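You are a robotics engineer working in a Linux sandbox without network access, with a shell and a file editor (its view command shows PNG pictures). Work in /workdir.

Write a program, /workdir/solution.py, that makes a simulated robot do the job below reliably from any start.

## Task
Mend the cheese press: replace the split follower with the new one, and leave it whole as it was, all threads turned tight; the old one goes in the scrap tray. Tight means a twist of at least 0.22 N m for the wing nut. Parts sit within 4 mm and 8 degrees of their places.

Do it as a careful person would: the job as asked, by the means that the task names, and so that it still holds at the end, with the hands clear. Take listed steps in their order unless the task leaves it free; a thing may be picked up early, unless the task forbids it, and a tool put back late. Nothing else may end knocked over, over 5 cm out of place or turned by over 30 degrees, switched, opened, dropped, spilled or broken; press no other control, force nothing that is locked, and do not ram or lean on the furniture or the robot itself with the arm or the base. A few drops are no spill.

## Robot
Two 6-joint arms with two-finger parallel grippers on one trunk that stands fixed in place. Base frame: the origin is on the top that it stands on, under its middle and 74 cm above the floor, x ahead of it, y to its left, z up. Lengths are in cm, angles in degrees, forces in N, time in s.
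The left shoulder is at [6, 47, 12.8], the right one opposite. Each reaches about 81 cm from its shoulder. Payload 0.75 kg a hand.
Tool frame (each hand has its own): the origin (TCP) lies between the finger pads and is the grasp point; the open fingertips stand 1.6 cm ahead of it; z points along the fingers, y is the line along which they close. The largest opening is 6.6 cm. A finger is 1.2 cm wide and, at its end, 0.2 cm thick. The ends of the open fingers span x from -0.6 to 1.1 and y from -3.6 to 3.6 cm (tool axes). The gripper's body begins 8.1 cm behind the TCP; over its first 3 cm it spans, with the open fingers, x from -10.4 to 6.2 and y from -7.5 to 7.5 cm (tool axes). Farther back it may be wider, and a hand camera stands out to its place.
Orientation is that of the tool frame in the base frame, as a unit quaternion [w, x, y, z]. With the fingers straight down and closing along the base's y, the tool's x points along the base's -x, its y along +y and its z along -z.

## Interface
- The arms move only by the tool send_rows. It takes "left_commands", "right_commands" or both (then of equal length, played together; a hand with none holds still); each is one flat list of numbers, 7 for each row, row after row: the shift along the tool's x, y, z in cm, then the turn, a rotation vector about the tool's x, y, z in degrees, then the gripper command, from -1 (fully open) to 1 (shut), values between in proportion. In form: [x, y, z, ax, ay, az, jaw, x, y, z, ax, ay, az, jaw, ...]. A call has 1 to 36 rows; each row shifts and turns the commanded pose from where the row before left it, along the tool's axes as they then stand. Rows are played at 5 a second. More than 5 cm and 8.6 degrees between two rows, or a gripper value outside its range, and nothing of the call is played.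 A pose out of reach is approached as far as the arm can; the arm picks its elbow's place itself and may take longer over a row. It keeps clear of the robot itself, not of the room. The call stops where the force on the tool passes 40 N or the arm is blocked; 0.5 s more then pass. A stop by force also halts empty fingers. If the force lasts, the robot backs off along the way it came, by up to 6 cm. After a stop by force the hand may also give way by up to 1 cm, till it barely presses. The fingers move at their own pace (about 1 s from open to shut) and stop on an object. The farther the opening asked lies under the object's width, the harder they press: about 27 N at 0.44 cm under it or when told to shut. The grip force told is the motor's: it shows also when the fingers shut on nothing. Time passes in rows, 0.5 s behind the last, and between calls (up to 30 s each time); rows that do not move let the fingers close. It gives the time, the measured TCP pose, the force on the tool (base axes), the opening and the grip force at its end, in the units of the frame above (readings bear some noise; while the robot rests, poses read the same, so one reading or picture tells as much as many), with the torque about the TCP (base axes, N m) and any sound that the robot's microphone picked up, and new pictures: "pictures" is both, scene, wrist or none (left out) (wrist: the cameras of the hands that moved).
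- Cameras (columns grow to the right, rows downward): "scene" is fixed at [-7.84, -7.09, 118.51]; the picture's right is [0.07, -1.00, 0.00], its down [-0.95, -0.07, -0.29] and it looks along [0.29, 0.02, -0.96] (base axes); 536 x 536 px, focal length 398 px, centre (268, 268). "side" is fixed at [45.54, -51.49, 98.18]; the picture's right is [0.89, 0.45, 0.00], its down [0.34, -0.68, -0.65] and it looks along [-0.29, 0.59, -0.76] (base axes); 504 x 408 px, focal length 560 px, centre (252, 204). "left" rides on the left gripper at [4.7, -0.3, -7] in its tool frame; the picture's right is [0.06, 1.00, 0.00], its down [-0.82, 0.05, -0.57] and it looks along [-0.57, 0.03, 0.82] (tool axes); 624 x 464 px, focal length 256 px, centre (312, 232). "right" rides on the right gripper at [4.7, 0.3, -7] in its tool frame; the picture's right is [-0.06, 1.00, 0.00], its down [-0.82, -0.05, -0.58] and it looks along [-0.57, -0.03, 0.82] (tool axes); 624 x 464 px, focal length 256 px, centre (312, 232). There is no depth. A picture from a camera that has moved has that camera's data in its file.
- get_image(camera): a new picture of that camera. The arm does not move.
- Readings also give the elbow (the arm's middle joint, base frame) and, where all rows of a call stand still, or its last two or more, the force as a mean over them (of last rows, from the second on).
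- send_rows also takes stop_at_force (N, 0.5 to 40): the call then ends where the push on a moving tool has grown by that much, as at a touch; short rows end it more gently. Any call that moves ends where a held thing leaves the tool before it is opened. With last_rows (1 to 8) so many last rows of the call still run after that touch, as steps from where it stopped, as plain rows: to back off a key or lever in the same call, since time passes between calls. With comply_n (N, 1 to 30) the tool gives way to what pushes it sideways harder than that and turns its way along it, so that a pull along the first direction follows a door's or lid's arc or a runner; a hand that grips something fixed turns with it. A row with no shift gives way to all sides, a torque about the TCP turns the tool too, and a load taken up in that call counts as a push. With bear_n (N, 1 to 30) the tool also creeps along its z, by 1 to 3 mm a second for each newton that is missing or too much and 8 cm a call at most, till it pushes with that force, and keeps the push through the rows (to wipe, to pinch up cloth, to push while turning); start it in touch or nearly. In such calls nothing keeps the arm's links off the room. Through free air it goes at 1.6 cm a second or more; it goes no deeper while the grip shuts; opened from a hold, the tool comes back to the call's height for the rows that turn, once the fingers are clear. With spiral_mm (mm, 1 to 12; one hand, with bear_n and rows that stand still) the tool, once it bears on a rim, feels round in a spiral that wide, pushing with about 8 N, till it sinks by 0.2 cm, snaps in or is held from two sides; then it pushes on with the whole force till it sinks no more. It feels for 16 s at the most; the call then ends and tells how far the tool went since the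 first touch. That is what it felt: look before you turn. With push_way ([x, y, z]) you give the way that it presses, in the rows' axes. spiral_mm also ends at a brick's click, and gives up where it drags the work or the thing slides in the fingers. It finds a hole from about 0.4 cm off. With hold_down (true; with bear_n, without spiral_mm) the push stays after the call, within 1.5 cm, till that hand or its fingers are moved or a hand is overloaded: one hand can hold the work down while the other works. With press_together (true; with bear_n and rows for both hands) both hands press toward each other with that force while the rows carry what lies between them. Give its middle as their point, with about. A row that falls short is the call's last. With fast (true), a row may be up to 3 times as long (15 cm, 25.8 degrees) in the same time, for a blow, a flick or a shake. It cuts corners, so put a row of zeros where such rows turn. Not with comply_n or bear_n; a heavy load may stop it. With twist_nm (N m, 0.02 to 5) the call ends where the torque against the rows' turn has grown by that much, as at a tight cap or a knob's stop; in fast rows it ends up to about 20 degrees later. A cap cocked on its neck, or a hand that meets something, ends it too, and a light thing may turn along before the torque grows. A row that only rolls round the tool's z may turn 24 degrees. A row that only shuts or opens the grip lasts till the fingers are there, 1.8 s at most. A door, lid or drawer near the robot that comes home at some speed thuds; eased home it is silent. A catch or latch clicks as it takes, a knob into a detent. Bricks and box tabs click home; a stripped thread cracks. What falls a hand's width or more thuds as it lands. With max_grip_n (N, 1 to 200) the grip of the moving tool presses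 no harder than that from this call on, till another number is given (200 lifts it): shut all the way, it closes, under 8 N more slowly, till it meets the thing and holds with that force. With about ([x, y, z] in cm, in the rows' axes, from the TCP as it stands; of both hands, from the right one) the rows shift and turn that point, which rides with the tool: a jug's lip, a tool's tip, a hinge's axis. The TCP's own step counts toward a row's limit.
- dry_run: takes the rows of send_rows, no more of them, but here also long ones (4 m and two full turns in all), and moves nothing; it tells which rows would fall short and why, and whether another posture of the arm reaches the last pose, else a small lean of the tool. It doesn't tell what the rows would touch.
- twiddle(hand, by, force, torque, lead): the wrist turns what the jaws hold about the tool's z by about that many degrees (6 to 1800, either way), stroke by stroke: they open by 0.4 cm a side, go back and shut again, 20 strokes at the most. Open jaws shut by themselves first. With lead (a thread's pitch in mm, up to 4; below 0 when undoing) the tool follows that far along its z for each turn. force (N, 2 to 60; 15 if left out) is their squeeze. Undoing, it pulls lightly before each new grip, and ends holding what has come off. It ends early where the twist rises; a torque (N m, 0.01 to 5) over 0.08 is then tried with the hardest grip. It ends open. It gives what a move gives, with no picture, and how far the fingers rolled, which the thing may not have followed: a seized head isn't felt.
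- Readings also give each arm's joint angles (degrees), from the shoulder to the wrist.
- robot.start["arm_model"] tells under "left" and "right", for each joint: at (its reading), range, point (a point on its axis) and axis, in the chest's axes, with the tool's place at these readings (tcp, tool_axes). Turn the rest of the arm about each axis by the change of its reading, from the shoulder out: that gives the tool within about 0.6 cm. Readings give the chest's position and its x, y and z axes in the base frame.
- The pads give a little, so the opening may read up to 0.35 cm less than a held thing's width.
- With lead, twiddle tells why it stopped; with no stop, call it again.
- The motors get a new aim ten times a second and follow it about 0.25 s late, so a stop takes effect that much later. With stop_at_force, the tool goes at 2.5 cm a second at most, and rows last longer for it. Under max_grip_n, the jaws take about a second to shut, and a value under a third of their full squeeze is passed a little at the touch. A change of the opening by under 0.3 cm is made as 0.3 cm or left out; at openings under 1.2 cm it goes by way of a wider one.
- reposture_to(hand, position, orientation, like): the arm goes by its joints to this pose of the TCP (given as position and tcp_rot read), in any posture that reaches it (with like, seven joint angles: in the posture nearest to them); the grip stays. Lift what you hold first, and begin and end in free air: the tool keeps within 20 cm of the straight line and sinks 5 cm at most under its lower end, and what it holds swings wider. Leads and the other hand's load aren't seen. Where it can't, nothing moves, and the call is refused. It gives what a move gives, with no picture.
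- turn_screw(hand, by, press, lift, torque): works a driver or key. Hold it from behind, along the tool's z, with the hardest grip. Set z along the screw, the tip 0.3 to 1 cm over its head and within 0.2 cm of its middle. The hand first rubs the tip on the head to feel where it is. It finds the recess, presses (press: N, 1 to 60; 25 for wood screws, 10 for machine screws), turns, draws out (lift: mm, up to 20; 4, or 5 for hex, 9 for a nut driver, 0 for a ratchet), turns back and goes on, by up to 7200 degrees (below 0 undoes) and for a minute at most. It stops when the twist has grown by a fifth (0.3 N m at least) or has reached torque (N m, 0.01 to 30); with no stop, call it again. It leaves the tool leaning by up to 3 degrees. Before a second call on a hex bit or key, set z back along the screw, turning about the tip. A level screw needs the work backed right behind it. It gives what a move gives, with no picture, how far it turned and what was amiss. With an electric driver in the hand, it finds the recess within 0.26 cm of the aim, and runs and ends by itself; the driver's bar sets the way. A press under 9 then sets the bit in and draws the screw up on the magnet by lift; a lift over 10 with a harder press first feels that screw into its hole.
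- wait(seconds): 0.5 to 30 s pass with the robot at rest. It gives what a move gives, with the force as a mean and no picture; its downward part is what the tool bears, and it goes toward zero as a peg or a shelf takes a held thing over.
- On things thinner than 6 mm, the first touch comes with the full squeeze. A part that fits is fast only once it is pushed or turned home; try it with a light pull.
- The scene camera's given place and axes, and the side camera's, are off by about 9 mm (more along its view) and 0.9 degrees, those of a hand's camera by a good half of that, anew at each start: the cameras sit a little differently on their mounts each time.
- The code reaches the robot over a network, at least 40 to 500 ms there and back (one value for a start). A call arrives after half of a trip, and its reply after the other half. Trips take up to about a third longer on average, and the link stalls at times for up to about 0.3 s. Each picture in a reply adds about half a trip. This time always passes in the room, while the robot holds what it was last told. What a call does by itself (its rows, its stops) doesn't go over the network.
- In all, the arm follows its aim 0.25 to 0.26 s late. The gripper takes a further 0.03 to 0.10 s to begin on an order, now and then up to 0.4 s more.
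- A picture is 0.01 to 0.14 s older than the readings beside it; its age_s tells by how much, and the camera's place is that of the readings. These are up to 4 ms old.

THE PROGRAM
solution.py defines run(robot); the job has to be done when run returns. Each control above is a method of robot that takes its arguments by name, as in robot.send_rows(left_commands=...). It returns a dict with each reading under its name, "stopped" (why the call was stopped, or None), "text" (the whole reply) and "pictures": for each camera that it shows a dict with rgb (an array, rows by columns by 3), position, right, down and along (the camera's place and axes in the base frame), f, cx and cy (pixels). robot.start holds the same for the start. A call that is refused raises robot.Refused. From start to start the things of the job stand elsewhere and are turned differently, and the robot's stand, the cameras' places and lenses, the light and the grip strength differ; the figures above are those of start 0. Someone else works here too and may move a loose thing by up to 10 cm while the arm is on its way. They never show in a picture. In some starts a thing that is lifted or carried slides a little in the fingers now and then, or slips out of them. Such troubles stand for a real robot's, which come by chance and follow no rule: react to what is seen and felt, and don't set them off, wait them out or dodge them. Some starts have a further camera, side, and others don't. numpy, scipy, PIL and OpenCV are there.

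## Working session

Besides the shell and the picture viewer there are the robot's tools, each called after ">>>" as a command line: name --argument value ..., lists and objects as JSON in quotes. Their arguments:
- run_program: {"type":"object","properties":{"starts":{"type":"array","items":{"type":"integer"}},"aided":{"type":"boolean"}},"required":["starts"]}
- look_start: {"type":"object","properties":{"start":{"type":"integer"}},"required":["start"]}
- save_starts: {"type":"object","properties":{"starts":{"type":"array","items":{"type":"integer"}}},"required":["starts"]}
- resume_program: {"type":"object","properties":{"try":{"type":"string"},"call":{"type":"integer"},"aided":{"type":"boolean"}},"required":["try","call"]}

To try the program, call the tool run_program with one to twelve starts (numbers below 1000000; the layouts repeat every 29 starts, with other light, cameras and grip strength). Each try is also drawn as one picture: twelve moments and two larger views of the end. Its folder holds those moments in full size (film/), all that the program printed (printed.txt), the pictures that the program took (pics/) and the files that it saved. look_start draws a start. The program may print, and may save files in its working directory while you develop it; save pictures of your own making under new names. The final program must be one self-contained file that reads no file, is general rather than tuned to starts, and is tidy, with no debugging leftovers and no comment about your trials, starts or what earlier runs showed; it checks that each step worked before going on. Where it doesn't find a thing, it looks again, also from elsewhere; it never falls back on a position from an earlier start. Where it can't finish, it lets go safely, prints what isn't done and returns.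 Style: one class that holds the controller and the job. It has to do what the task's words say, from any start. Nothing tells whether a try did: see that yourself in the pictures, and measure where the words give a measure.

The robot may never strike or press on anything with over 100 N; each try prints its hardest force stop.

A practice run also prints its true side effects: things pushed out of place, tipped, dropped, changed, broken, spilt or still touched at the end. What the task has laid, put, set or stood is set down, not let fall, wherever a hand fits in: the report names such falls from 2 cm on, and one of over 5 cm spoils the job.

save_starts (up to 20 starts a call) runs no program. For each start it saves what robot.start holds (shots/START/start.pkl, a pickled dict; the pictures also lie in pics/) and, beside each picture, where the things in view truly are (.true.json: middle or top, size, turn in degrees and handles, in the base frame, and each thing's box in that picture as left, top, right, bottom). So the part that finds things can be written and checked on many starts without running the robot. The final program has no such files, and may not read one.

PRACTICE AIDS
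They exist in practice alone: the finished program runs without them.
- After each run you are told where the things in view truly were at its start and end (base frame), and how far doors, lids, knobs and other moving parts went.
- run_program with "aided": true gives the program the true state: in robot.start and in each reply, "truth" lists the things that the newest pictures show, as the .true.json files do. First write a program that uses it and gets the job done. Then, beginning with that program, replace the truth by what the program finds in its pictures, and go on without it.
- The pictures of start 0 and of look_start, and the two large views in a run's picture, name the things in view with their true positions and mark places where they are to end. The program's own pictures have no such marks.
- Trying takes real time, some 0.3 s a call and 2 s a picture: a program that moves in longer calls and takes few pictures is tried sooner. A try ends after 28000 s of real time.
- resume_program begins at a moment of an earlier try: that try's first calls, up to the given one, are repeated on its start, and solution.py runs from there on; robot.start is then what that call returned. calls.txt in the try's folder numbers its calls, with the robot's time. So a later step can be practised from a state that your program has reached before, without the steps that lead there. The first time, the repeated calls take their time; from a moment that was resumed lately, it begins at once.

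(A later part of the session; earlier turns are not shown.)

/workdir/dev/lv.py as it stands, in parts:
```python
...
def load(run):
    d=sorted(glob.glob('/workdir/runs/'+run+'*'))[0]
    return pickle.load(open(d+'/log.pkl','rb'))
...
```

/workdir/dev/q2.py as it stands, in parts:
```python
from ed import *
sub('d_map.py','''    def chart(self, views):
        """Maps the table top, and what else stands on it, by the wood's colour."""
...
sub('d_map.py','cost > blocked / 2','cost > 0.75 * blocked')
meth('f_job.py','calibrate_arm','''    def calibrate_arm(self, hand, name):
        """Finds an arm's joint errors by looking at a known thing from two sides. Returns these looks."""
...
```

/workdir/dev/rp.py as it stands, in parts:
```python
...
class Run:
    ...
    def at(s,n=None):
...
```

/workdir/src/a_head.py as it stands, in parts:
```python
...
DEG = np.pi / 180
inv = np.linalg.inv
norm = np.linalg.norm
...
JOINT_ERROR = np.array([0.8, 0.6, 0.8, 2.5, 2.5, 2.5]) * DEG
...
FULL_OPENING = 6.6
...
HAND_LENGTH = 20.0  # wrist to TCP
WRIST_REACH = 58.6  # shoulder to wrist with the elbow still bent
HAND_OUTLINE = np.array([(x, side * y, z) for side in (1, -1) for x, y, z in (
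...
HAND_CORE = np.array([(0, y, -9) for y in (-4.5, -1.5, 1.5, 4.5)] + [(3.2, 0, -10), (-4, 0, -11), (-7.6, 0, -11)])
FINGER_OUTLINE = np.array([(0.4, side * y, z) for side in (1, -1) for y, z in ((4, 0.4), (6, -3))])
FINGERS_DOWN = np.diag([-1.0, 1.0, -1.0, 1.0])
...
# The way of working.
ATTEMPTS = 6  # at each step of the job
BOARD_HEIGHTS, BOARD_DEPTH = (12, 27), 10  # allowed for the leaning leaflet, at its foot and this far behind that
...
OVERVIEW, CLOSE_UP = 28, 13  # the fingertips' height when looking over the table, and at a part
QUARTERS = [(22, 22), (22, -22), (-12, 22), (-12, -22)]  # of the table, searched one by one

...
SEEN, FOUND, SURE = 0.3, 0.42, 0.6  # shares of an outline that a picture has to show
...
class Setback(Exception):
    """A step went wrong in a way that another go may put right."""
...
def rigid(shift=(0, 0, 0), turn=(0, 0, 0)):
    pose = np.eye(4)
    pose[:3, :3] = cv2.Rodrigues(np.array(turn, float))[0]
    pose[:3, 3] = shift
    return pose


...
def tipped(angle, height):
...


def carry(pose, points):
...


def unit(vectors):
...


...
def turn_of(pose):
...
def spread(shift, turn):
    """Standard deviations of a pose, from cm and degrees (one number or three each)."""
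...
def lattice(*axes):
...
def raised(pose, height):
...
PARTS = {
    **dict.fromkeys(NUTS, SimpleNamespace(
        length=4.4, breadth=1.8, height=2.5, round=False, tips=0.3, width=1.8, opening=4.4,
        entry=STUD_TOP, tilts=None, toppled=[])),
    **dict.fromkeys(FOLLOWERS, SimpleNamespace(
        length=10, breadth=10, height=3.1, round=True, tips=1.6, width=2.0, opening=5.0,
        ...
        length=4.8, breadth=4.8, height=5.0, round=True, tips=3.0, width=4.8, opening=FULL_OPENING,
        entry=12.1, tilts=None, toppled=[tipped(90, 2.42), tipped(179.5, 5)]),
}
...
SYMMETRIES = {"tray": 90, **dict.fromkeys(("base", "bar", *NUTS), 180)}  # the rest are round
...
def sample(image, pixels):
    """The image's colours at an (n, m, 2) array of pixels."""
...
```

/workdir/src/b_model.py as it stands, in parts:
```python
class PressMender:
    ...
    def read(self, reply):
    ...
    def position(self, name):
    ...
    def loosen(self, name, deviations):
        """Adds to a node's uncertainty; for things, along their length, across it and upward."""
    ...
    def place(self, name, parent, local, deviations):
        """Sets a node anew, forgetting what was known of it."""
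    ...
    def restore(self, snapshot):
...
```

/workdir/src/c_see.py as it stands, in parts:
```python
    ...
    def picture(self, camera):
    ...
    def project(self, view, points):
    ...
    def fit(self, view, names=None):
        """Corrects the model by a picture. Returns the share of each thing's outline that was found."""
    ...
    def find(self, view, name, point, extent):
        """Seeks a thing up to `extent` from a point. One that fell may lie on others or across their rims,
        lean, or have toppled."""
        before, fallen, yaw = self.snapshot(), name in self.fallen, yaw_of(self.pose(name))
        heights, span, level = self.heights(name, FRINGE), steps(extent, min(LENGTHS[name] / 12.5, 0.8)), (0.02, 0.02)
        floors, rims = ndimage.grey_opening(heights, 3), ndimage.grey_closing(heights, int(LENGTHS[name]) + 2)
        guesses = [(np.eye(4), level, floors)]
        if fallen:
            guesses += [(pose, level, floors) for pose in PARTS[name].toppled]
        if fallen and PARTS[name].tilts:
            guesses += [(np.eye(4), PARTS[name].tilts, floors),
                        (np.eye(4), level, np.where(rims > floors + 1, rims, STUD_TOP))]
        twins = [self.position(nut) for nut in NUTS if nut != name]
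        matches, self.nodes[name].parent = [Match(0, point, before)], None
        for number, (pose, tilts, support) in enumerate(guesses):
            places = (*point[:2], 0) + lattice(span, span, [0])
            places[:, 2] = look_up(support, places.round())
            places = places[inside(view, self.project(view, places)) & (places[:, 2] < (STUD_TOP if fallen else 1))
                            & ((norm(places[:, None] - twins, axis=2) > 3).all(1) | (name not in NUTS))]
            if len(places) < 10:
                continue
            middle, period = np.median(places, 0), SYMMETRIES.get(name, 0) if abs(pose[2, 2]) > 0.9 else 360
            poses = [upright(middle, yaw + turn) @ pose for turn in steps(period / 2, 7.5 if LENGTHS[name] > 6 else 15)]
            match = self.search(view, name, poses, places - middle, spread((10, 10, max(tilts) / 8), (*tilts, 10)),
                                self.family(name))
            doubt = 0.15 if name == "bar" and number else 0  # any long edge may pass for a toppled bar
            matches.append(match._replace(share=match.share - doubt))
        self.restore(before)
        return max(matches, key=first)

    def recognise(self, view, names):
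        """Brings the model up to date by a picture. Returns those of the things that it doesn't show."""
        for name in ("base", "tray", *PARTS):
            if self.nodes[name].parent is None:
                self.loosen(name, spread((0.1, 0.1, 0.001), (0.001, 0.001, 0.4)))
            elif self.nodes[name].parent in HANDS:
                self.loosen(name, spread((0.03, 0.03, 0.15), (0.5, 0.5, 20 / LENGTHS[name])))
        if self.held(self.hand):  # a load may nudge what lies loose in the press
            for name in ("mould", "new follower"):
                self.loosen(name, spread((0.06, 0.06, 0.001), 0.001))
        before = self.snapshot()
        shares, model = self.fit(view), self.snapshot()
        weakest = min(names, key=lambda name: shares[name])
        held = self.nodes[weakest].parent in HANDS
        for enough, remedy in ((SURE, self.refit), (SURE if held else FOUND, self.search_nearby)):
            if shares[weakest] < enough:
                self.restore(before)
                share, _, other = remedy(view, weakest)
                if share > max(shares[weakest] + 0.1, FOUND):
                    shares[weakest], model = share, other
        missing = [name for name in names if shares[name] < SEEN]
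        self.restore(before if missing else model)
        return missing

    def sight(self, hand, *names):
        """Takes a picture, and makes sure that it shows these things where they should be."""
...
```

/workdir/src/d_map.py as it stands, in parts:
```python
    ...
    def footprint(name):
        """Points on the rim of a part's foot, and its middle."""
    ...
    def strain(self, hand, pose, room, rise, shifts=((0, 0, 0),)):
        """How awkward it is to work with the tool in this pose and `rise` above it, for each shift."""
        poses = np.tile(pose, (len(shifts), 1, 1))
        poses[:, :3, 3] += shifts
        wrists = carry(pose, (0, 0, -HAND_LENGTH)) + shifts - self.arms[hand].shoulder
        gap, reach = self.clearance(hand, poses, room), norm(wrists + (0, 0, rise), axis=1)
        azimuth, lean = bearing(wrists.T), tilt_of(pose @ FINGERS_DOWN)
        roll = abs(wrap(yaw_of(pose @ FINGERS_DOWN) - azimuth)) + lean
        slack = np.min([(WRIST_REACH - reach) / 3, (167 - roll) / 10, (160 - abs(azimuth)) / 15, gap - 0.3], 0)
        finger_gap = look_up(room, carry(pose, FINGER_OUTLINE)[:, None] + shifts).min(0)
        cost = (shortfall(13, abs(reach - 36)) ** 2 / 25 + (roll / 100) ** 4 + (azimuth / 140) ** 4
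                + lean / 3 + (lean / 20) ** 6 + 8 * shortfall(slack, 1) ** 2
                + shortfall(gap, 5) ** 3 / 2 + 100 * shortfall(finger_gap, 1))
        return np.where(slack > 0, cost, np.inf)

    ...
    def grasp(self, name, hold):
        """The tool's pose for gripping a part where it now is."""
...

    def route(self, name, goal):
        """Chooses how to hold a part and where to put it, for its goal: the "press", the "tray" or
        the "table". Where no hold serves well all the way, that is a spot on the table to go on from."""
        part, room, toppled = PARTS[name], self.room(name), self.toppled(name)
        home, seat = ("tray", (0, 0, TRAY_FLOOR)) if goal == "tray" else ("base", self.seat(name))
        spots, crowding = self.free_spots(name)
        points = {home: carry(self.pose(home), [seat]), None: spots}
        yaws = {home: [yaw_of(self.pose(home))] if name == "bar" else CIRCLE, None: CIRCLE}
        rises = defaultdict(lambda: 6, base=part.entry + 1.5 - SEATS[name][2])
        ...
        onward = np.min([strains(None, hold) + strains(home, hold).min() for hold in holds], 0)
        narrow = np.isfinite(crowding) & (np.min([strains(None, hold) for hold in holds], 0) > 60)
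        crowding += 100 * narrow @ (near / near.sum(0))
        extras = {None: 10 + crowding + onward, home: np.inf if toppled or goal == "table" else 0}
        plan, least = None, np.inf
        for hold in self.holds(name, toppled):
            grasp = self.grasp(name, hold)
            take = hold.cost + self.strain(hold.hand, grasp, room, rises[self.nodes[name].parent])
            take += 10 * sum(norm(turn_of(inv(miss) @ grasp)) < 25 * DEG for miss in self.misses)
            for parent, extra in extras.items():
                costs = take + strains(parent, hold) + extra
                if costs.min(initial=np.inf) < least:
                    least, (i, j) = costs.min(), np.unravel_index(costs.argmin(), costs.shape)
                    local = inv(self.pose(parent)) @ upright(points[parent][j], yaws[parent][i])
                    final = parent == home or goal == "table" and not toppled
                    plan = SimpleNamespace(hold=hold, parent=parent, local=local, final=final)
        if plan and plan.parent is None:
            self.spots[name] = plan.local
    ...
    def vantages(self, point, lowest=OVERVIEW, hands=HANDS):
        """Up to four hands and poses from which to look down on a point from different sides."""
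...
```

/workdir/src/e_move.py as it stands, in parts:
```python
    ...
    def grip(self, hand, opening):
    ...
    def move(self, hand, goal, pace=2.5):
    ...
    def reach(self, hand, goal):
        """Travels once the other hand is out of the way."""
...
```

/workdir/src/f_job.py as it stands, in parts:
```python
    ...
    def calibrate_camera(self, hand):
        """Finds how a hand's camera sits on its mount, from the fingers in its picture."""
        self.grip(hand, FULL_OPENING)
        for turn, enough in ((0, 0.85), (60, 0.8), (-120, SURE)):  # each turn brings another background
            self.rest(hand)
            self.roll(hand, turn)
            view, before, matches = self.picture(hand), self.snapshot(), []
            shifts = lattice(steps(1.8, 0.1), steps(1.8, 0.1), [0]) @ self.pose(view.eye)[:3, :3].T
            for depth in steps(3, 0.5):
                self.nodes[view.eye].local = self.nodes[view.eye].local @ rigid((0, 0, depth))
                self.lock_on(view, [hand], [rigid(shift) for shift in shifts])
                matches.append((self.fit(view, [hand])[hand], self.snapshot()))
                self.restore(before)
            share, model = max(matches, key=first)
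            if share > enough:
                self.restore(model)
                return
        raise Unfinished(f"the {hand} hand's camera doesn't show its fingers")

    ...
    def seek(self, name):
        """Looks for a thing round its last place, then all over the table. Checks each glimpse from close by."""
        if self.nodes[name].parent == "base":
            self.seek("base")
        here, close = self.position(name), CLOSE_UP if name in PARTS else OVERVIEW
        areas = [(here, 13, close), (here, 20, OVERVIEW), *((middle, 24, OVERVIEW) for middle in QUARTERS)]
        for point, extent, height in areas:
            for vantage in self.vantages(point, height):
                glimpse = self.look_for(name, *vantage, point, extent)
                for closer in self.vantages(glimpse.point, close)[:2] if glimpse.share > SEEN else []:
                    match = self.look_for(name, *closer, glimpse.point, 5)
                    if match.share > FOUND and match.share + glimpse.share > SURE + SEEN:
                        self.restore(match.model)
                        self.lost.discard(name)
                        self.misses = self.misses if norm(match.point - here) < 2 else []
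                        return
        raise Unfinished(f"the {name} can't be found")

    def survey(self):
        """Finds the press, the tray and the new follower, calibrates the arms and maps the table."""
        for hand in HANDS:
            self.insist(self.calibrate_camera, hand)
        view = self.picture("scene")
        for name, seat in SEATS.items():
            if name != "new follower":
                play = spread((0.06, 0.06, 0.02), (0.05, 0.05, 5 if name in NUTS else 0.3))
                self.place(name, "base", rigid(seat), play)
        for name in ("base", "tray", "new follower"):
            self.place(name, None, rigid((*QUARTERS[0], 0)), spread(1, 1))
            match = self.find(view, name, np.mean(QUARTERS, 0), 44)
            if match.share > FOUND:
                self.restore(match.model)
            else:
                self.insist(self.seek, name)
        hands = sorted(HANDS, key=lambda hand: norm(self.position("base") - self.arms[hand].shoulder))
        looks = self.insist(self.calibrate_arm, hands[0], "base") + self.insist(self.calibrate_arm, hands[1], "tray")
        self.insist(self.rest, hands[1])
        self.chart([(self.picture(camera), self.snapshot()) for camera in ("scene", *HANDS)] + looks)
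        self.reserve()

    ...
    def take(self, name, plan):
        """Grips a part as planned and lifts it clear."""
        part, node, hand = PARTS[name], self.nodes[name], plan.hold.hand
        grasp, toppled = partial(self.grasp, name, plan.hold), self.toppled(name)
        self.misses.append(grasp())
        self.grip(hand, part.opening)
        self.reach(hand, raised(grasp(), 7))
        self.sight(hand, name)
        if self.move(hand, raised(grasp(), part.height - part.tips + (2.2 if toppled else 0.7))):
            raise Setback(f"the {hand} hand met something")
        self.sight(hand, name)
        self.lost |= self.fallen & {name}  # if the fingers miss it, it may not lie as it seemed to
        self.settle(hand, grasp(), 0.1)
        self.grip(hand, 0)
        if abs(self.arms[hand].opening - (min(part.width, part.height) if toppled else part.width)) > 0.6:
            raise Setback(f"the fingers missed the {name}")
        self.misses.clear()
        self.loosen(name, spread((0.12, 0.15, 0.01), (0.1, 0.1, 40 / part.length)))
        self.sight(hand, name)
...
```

```bash
cd /workdir/dev; export OMP_NUM_THREADS=1; cat > q.py <<'E'
from rp import *
R=Run('037_start1051');m=R.start['arm_model']['left'];print(m['range'],m['at'])
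J,v=R.at(316)
for n in (313,315,317,320):
    o=R.calls[n-1][2];J.read(o);w=carry(J.pose('left'),(0,0,-20))-J.arms['left'].shoulder;print(o['left_joint angles'],norm(w),w)
print(R.calls[319][2]['text'][:600])
A,B=pickle.load(open('/tmp/bt1.pkl','rb'));print([b[:4] for b in B if b[2]>.5])
# bore contrast
R=None;out=defaultdict(list)
for r,n,s,d,t,t2,dist,pose in A:
    if not R or not R.name.endswith('10'+r): R=Run('037_start10'+r)
    J,v=R.at(n);J.place('block',None,pose,spread((.5,.5,.01),(.02,.02,3)));J.fit(v);pose=J.pose('block')
    e=carry(inv(pose),J.position(v.eye))-(0,0,2.5);end=2.5+2.5*np.sign(e[2]);c=(abs(e[2])-2.5)/norm(e)
    ring=unit(lattice((-1,0,1),(-1,0,1),[0]))[[0,1,2,3,5,6,7,8]]
    inner,outer=(np.median(sample(v.tones,J.project(v,carry(pose,ring*r_+(0,0,end)))[None])[0,:,0]) for r_ in(.5,1.9))
    if c>.15: out[t,'bore' if (end==0 if t==90 else t==180) else 'closed'].append((round(float(outer-inner),2),round(float(c),2)))
for k in out: print(k,sorted(out[k]))
E
python3 q.py
```

```text
[[-175.0, 175.0], [-104.0, 70.0], [0.0, 0.0], [2.0, 178.0], [-175.0, 175.0], [-105.0, 126.0], [-175.0, 175.0]] [14.59, -7.92, 0.01, 82.17, 0.1, 106.61, 14.53]
[-43.7, -44.9, 0.0, 155.8, 26.0, 48.6, -55.0] 18.58485575799415 [ 8.01  7.7  14.9 ]
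[-44.0, -40.1, 0.0, 159.7, 30.4, 41.3, -61.8] 16.614498658918862 [ 8.17  7.93 12.1 ]
[-44.2, -34.5, 0.0, 163.3, 37.0, 34.1, -70.4] 14.761285527838693 [8.14 7.95 9.41]
[-44.2, -34.5, 0.0, 163.4, 37.0, 34.1, -70.4] 14.718425764721275 [8.11 7.93 9.38]
clock: 815.8
left_position: [23.99, 55.08, 4.72]
left_tcp_rot: [0.257, -0.015, 0.966, 0.002]
left_wrist_force: [1.2, 0.3, 1.1]
left_ft_torque: [0.1, 0.03, -0.04]
left_gripper_width: 6.54
left_finger_force: 0.1
left_joint angles: [-44.2, -34.5, 0.0, 163.4, 37.0, 34.1, -70.4]
left_elbow: [-2.7, 38.6, 40.9]
left hand out of reach, approached as far as the arm can: row 1 (row 1: the arm would meet the robot's body; short by 1.6 cm and 0.0 degrees)
right_position: [31.15, -47.68, 31.28]
right_tcp_rot: [0.005, 0.019, 1.0, -0.011]
right_wrist_force: [0.9, -0.4, 0.3]
right_ft_torque: [-0.01, 0.01, 0.0
[('41', 475, np.float64(0.5255760445100877), 99), ('44', 335, np.float64(0.7600542250537595), 99), ('44', 347, np.float64(0.7823972948315109), 99), ('44', 359, np.float64(0.761551290305551), 99), ('44', 371, np.float64(0.801736169782156), 99), ('56', 279, np.float64(0.5073533314201693), np.float64(23.366483933005693))]
(90, 'bore') [(0.16, 0.2), (0.29, 0.48), (0.32, 0.52), (0.44, 0.68), (0.81, 0.46)]
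(90, 'closed') [(-0.42, 0.17), (-0.3, 0.17), (-0.04, 0.35), (-0.02, 0.39), (-0.01, 0.47), (0.0, 0.23), (0.0, 0.25), (-0.0, 0.26), (-0.0, 0.3), (-0.0, 0.33), (0.01, 0.26), (0.01, 0.27), (0.03, 0.2), (0.03, 0.22), (0.03, 0.3), (0.11, 0.21), (0.12, 0.62), (0.19, 0.18), (0.21, 0.15), (0.22, 0.25), (0.28, 0.42), (0.32, 0.28), (0.35, 0.19), (0.36, 0.72), (0.42, 0.27), (0.43, 0.28), (0.56, 0.33)]
(0, 'closed') [(-0.02, 0.52), (-0.02, 0.77), (-0.02, 0.78), (-0.01, 0.71), (-0.01, 0.77), (-0.01, 0.77), (-0.01, 0.78), (-0.01, 0.79), (-0.01, 0.79), (-0.01, 0.8), (-0.0, 0.44), (0.0, 0.63), (-0.0, 0.7), (-0.0, 0.76), (0.0, 0.78), (-0.0, 0.79), (0.0, 0.79), (0.0, 0.79), (0.0, 0.8), (0.0, 0.8), (-0.0, 0.81), (-0.0, 0.82), (0.01, 0.76), (0.01, 0.77), (0.01, 0.79), (0.01, 0.8), (0.01, 0.8), (0.01, 0.81), (0.02, 0.76), (0.02, 0.82)]
(180, 'bore') [(0.94, 0.82), (1.03, 0.77), (1.04, 0.76), (1.1, 0.79), (1.15, 0.79), (1.17, 0.78), (1.29, 0.79), (1.33, 0.78)]
```

```bash
cd /workdir/dev; export OMP_NUM_THREADS=1; cat > rpl.py <<'E'
def rep(f,*pairs):
    p='/workdir/src/'+f;s=open(p).read()
    for a,b in pairs:
        assert s.count(a)==1,a;s=s.replace(a,b)
    open(p,'w').write(s)
E
python3 - <<'E'
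from rpl import rep
rep('a_head.py',
('WRIST_REACH = 58.6  # shoulder to wrist with the elbow still bent','WRIST_NEAR, WRIST_REACH = 16.0, 58.6  # shoulder to wrist, with the elbow folded and nearly straight'),
('for y, z in ((4, 0.4), (6, -3))])','for y, z in ((3.3, 0.4), (4, 0.4), (6, -3))])'),
('ATTEMPTS = 6 ','ATTEMPTS = 9 '),
('QUARTERS = [(22, 22), (22, -22), (-12, 22), (-12, -22)]  # of the table, searched one by one',
 'AREAS = list(itertools.product((-10, 14, 38), range(-44, 45, 22)))  # of the table, searched one by one'),
('toppled=[tipped(90, 2.42), tipped(179.5, 5)])','toppled=[tipped(90, 2.42)])'),
)
rep('c_see.py',
('''            middle, period = np.median(places, 0), SYMMETRIES.get(name, 0) if abs(pose[2, 2]) > 0.9 else 360
''','''            middle, period = np.median(places, 0), SYMMETRIES.get(name, 0) if pose[2, 2] > 0.9 else 180
'''),
('''    def recognise(self, view, names):''','''    def reorient(self, hand, name):
        """Looks for the bore in the near end of a fallen block. Returns whether its model had to be turned."""
        if name != "block" or name not in self.fallen:
            return False
        view, pose, half = self.picture(hand), self.pose(name), PARTS[name].height / 2
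        eye = carry(inv(pose), self.position(view.eye)) - (0, 0, half)
        rings = [scale * self.footprint(name) + (0, 0, 2 * half * (eye[2] > 0)) for scale in (0.2, 0.8)]
        middle, rim = np.median(sample(view.tones, self.project(view, carry(pose, rings)))[..., 0], 1)
        if abs(eye[2]) - half < norm(eye) / 4 or (rim - middle > 0.17) == (eye[2] < 0):
            return False
        self.place(name, None, pose @ tipped(179.5, 2 * half), spread((0.5, 0.5, 0.02), (0.02, 0.02, 3)))
        return True

    def recognise(self, view, names):'''),
)
rep('d_map.py',
('''        slack = np.min([(WRIST_REACH - reach) / 3, (167 - roll) / 10, (160 - abs(azimuth)) / 15, gap - 0.3], 0)
''','''        slack = np.min([(WRIST_REACH - reach) / 3, norm(wrists, axis=1) - WRIST_NEAR, (167 - roll) / 10,
                        (160 - abs(azimuth)) / 15, gap - 0.3], 0)
'''),
('''            take += 10 * sum(norm(turn_of(inv(miss) @ grasp)) < 25 * DEG for miss in self.misses)
''','''            take += 20 * sum(norm(turn_of(inv(miss) @ grasp)) < 25 * DEG for miss in self.missed_at(grasp[:3, 3]))
'''),
('''    def route(self, name, goal):''','''    def missed_at(self, point):
        return [miss for miss in self.misses if norm((miss[:3, 3] - point)[:2]) < 3.5]

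    def route(self, name, goal):'''),
)
rep('f_job.py',
('''        self.grip(hand, FULL_OPENING)
        self.reach(hand, pose)
        self.loosen(hand + " arm", JOINT_ERROR / 8)
''','''        self.grip(hand, FULL_OPENING)
        with suppress(Setback):  # a look from short of that pose will do
            self.reach(hand, pose)
        self.loosen(hand + " arm", JOINT_ERROR / 8)
'''),
('''        areas = [(here, 13, close), (here, 20, OVERVIEW), *((middle, 24, OVERVIEW) for middle in QUARTERS)]
        for point, extent, height in areas:
            for vantage in self.vantages(point, height):
''','''        areas = [(here, 13, close, 4), (here, 20, OVERVIEW, 2)]
        areas += [(middle, 17, OVERVIEW, 2) for middle in sorted(AREAS, key=lambda middle: norm(middle - here[:2]))]
        for point, extent, height, sides in areas:
            for vantage in self.vantages(point, height)[:sides]:
'''),
('''                    if match.share > FOUND and match.share + glimpse.share > SURE + SEEN:
                        self.restore(match.model)
                        self.lost.discard(name)
                        self.misses = self.misses if norm(match.point - here) < 2 else []
                        return
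''','''                    doubt = 0.1 * min(len(self.missed_at(match.point)), 2)
                    if match.share > FOUND and match.share + glimpse.share > SURE + SEEN + doubt:
                        self.restore(match.model)
                        self.reorient(closer[0], name)
                        self.lost.discard(name)
                        return
'''),
('''            self.place(name, None, rigid((*QUARTERS[0], 0)), spread(1, 1))
            match = self.find(view, name, np.mean(QUARTERS, 0), 44)
''','''            self.place(name, None, rigid((22, 22, 0)), spread(1, 1))
            match = self.find(view, name, (5, 0), 44)
'''),
('''        self.sight(hand, name)
        if self.move(hand, raised(grasp(), part.height''','''        self.sight(hand, name)
        if self.reorient(hand, name):
            raise Setback(f"the {name} lies the other way round")
        if self.move(hand, raised(grasp(), part.height'''),
)
E
grep -n "period" ../src/c_see.py
```

```text
198:            middle, period = np.median(places, 0), SYMMETRIES.get(name, 0) if pose[2, 2] > 0.9 else 180
199:            poses = [upright(middle, yaw + turn) @ pose for turn in steps(period / 2, 7.5 if LENGTHS[name] > 6 else 15)]
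```

```bash
cd /workdir; ls; ls dev; wc -l src/*.py; cat dev/build.sh; diff -r src src_bak_036 | head -400
```

```text
dev
pics
runs
shots
solution.py
src
src_bak_012
src_bak_013
src_bak_016
src_bak_019
src_bak_020
src_bak_030
src_bak_031
src_bak_032
src_bak_034
src_bak_035
src_bak_036
src_bak_037
start0
bd.pkl
bd.py
bm.py
bm2.py
bm3.py
bm4.py
bt.py
build.sh
cal.py
carry.py
ch.py
chg.py
crops.py
dl.sh
dr.py
ds.py
ds2.py
ds3.py
e1.py
e2.py
e3.py
e4.py
ed.py
em.py
ev.py
exp_base.py
fd.py
final_036.py
fing0.py
fing1.py
harness.py
inh.py
lf.py
lf2.py
lp.py
lq.py
lv.py
mkres.py
mont.py
mould.py
mv.py
nf.py
nutlog.py
off.py
ov.py
pl.py
plot.py
q.py
q2.py
rp.py
rpl.py
show.sh
st.py
sv.py
sv2.py
sv3.py
t0.py
t1.py
t10.py
t11.py
t12.py
t13.py
t14.py
t15.py
t16.py
t17.py
t18.py
t2.py
t20.py
t3.py
t4.py
t5.py
t6.py
t7.py
t8.py
t9.py
tl.py
tn.py
tq.py
tx.py
unused.py
v0.py
worst.py
x1.py
x2.py
x3.py
x4.py
x5.py
x6.py
x7.py
x8.py
xr.py
  389 src/a_head.py
  167 src/b_model.py
  250 src/c_see.py
  215 src/d_map.py
  144 src/e_move.py
  373 src/f_job.py
 1538 total
#!/bin/bash
cd /workdir
cat src/[a-z]_*.py > solution.py
[ "$1" = final ] || cat dev/harness.py >> solution.py
python3 -c "import solution" && rm -rf __pycache__
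diff -r src/a_head.py src_bak_036/a_head.py
23d22
< from scipy.spatial.distance import cdist
41c40
< WRIST_NEAR, WRIST_REACH = 16.0, 58.6  # shoulder to wrist, with the elbow folded and nearly straight
---
> WRIST_REACH = 58.6  # shoulder to wrist with the elbow still bent
45c44
< FINGER_OUTLINE = np.array([(0.4, side * y, z) for side in (1, -1) for y, z in ((3.3, 0.4), (4, 0.4), (6, -3))])
---
> FINGER_OUTLINE = np.array([(0.4, side * y, z) for side in (1, -1) for y, z in ((4, 0.4), (6, -3))])
53c52
< ATTEMPTS = 9  # at each step of the job
---
> ATTEMPTS = 6  # at each step of the job
56d54
< ELBOW_ROOM = 8  # a part is best put down where a hand fits in this far all round
61c59
< AREAS = list(itertools.product((-10, 14, 38), range(-44, 45, 22)))  # of the table, searched one by one
---
> QUARTERS = [(22, 22), (22, -22), (-12, 22), (-12, -22)]  # of the table, searched one by one
79c77
<     "table": (200, 140, 85), "pale": (285, 240, 170), "wood": (255, 180, 104),
---
>     "table": (200, 140, 85), "pale": (285, 240, 170), "wood": (232, 162, 92),
84c82
< SHADES = -np.array([(0, 0, 0), (0.24, 0.31, 0.38), (0.69, 0.75, 0.82)])  # log light on a top, a flank and a bore
---
> SHADES = np.array([0.0, -0.24, -0.75])  # log brightness of a top, a flank and a bore
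275c273
<         entry=12.1, tilts=None, toppled=[tipped(90, 2.42)]),
---
>         entry=12.1, tilts=None, toppled=[tipped(90, 2.42), tipped(179.5, 5)]),
298,299c296,297
<         in_bore, flank = abs(near - middle) < inner, unit(offset + near[:, None] * ways[:, :2]) @ up[:2]
<         face = np.where(in_bore, 2, np.where(near == ends.min(0), abs(up[2]), flank) < 0.6)
---
>         in_bore = abs(near - middle) < inner
>         face = np.where(in_bore, 2, (near == ends.min(0)) == (abs(up[2]) < 0.6))
diff -r src/c_see.py src_bak_036/c_see.py
26c26
<                 shade = SHADES[face[nearer]] * (solid.colour not in ("black", "brass", "red"))
---
>                 shade = SHADES[face[nearer], None] * (solid.colour not in ("black", "brass", "red"))
198c198
<             middle, period = np.median(places, 0), SYMMETRIES.get(name, 0) if pose[2, 2] > 0.9 else 180
---
>             middle, period = np.median(places, 0), SYMMETRIES.get(name, 0) if abs(pose[2, 2]) > 0.9 else 360
206,218d205
< 
<     def reorient(self, hand, name):
<         """Looks for the bore in the near end of a fallen block. Returns whether its model had to be turned."""
<         if name != "block" or name not in self.fallen:
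<             return False
<         view, pose, half = self.picture(hand), self.pose(name), PARTS[name].height / 2
<         eye = carry(inv(pose), self.position(view.eye)) - (0, 0, half)
<         rings = [scale * self.footprint(name) + (0, 0, 2 * half * (eye[2] > 0)) for scale in (0.2, 0.8)]
<         middle, rim = np.median(sample(view.tones, self.project(view, carry(pose, rings)))[..., 0], 1)
<         if abs(eye[2]) - half < norm(eye) / 4 or (rim - middle > 0.17) == (eye[2] < 0):
<             return False
<         self.place(name, None, pose @ tipped(179.5, 2 * half), spread((0.5, 0.5, 0.02), (0.02, 0.02, 3)))
<         return True
diff -r src/d_map.py src_bak_036/d_map.py
86,87c86
<         slack = np.min([(WRIST_REACH - reach) / 3, norm(wrists, axis=1) - WRIST_NEAR, (167 - roll) / 10,
<                         (160 - abs(azimuth)) / 15, gap - 0.3], 0)
---
>         slack = np.min([(WRIST_REACH - reach) / 3, (167 - roll) / 10, (160 - abs(azimuth)) / 15, gap - 0.3], 0)
100c99
<         headings, skews = CIRCLE if PARTS[name].round else (0, 180), range(-45, 46, 15) if name in NUTS else [0]
---
>         headings, skews = CIRCLE if PARTS[name].round else (0, 180), (0, 45, -45) if name in NUTS else [0]
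102c101
<             ways = [(heading + skew, lean, [(lean, 0)], 15 * bool(skew))
---
>             ways = [(heading + skew, lean, [(lean, 0)], abs(skew) / 3)
128,130d126
<     def missed_at(self, point):
<         return [miss for miss in self.misses if norm((miss[:3, 3] - point)[:2]) < 3.5]
< 
149,152c145
<         holds, near = self.holds(name, False), cdist(spots, spots) < ELBOW_ROOM
<         onward = np.min([strains(None, hold) + strains(home, hold).min() for hold in holds], 0)
<         narrow = np.isfinite(crowding) & (np.min([strains(None, hold) for hold in holds], 0) > 60)
<         crowding += 100 * narrow @ (near / near.sum(0))
---
>         onward = np.min([strains(None, hold) + strains(home, hold).min() for hold in self.holds(name, False)], 0)
158c151
<             take += 20 * sum(norm(turn_of(inv(miss) @ grasp)) < 25 * DEG for miss in self.missed_at(grasp[:3, 3]))
---
>             take += 10 * sum(norm(turn_of(inv(miss) @ grasp)) < 25 * DEG for miss in self.misses)
diff -r src/f_job.py src_bak_036/f_job.py
44,45c44
<         with suppress(Setback):  # a look from short of that pose will do
<             self.reach(hand, pose)
---
>         self.reach(hand, pose)
59,62c58,60
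<         areas = [(here, 13, close, 4), (here, 20, OVERVIEW, 2)]
<         areas += [(middle, 17, OVERVIEW, 2) for middle in sorted(AREAS, key=lambda middle: norm(middle - here[:2]))]
<         for point, extent, height, sides in areas:
<             for vantage in self.vantages(point, height)[:sides]:
---
>         areas = [(here, 13, close), (here, 20, OVERVIEW), *((middle, 24, OVERVIEW) for middle in QUARTERS)]
>         for point, extent, height in areas:
>             for vantage in self.vantages(point, height):
66,67c64
<                     doubt = 0.1 * min(len(self.missed_at(match.point)), 2)
<                     if match.share > FOUND and match.share + glimpse.share > SURE + SEEN + doubt:
---
>                     if match.share > FOUND and match.share + glimpse.share > SURE + SEEN:
69d65
<                         self.reorient(closer[0], name)
70a67
>                         self.misses = self.misses if norm(match.point - here) < 2 else []
84,85c81,82
<             self.place(name, None, rigid((22, 22, 0)), spread(1, 1))
<             match = self.find(view, name, (5, 0), 44)
---
>             self.place(name, None, rigid((*QUARTERS[0], 0)), spread(1, 1))
>             match = self.find(view, name, np.mean(QUARTERS, 0), 44)
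205,206d201
<         if self.reorient(hand, name):
<             raise Setback(f"the {name} lies the other way round")
```

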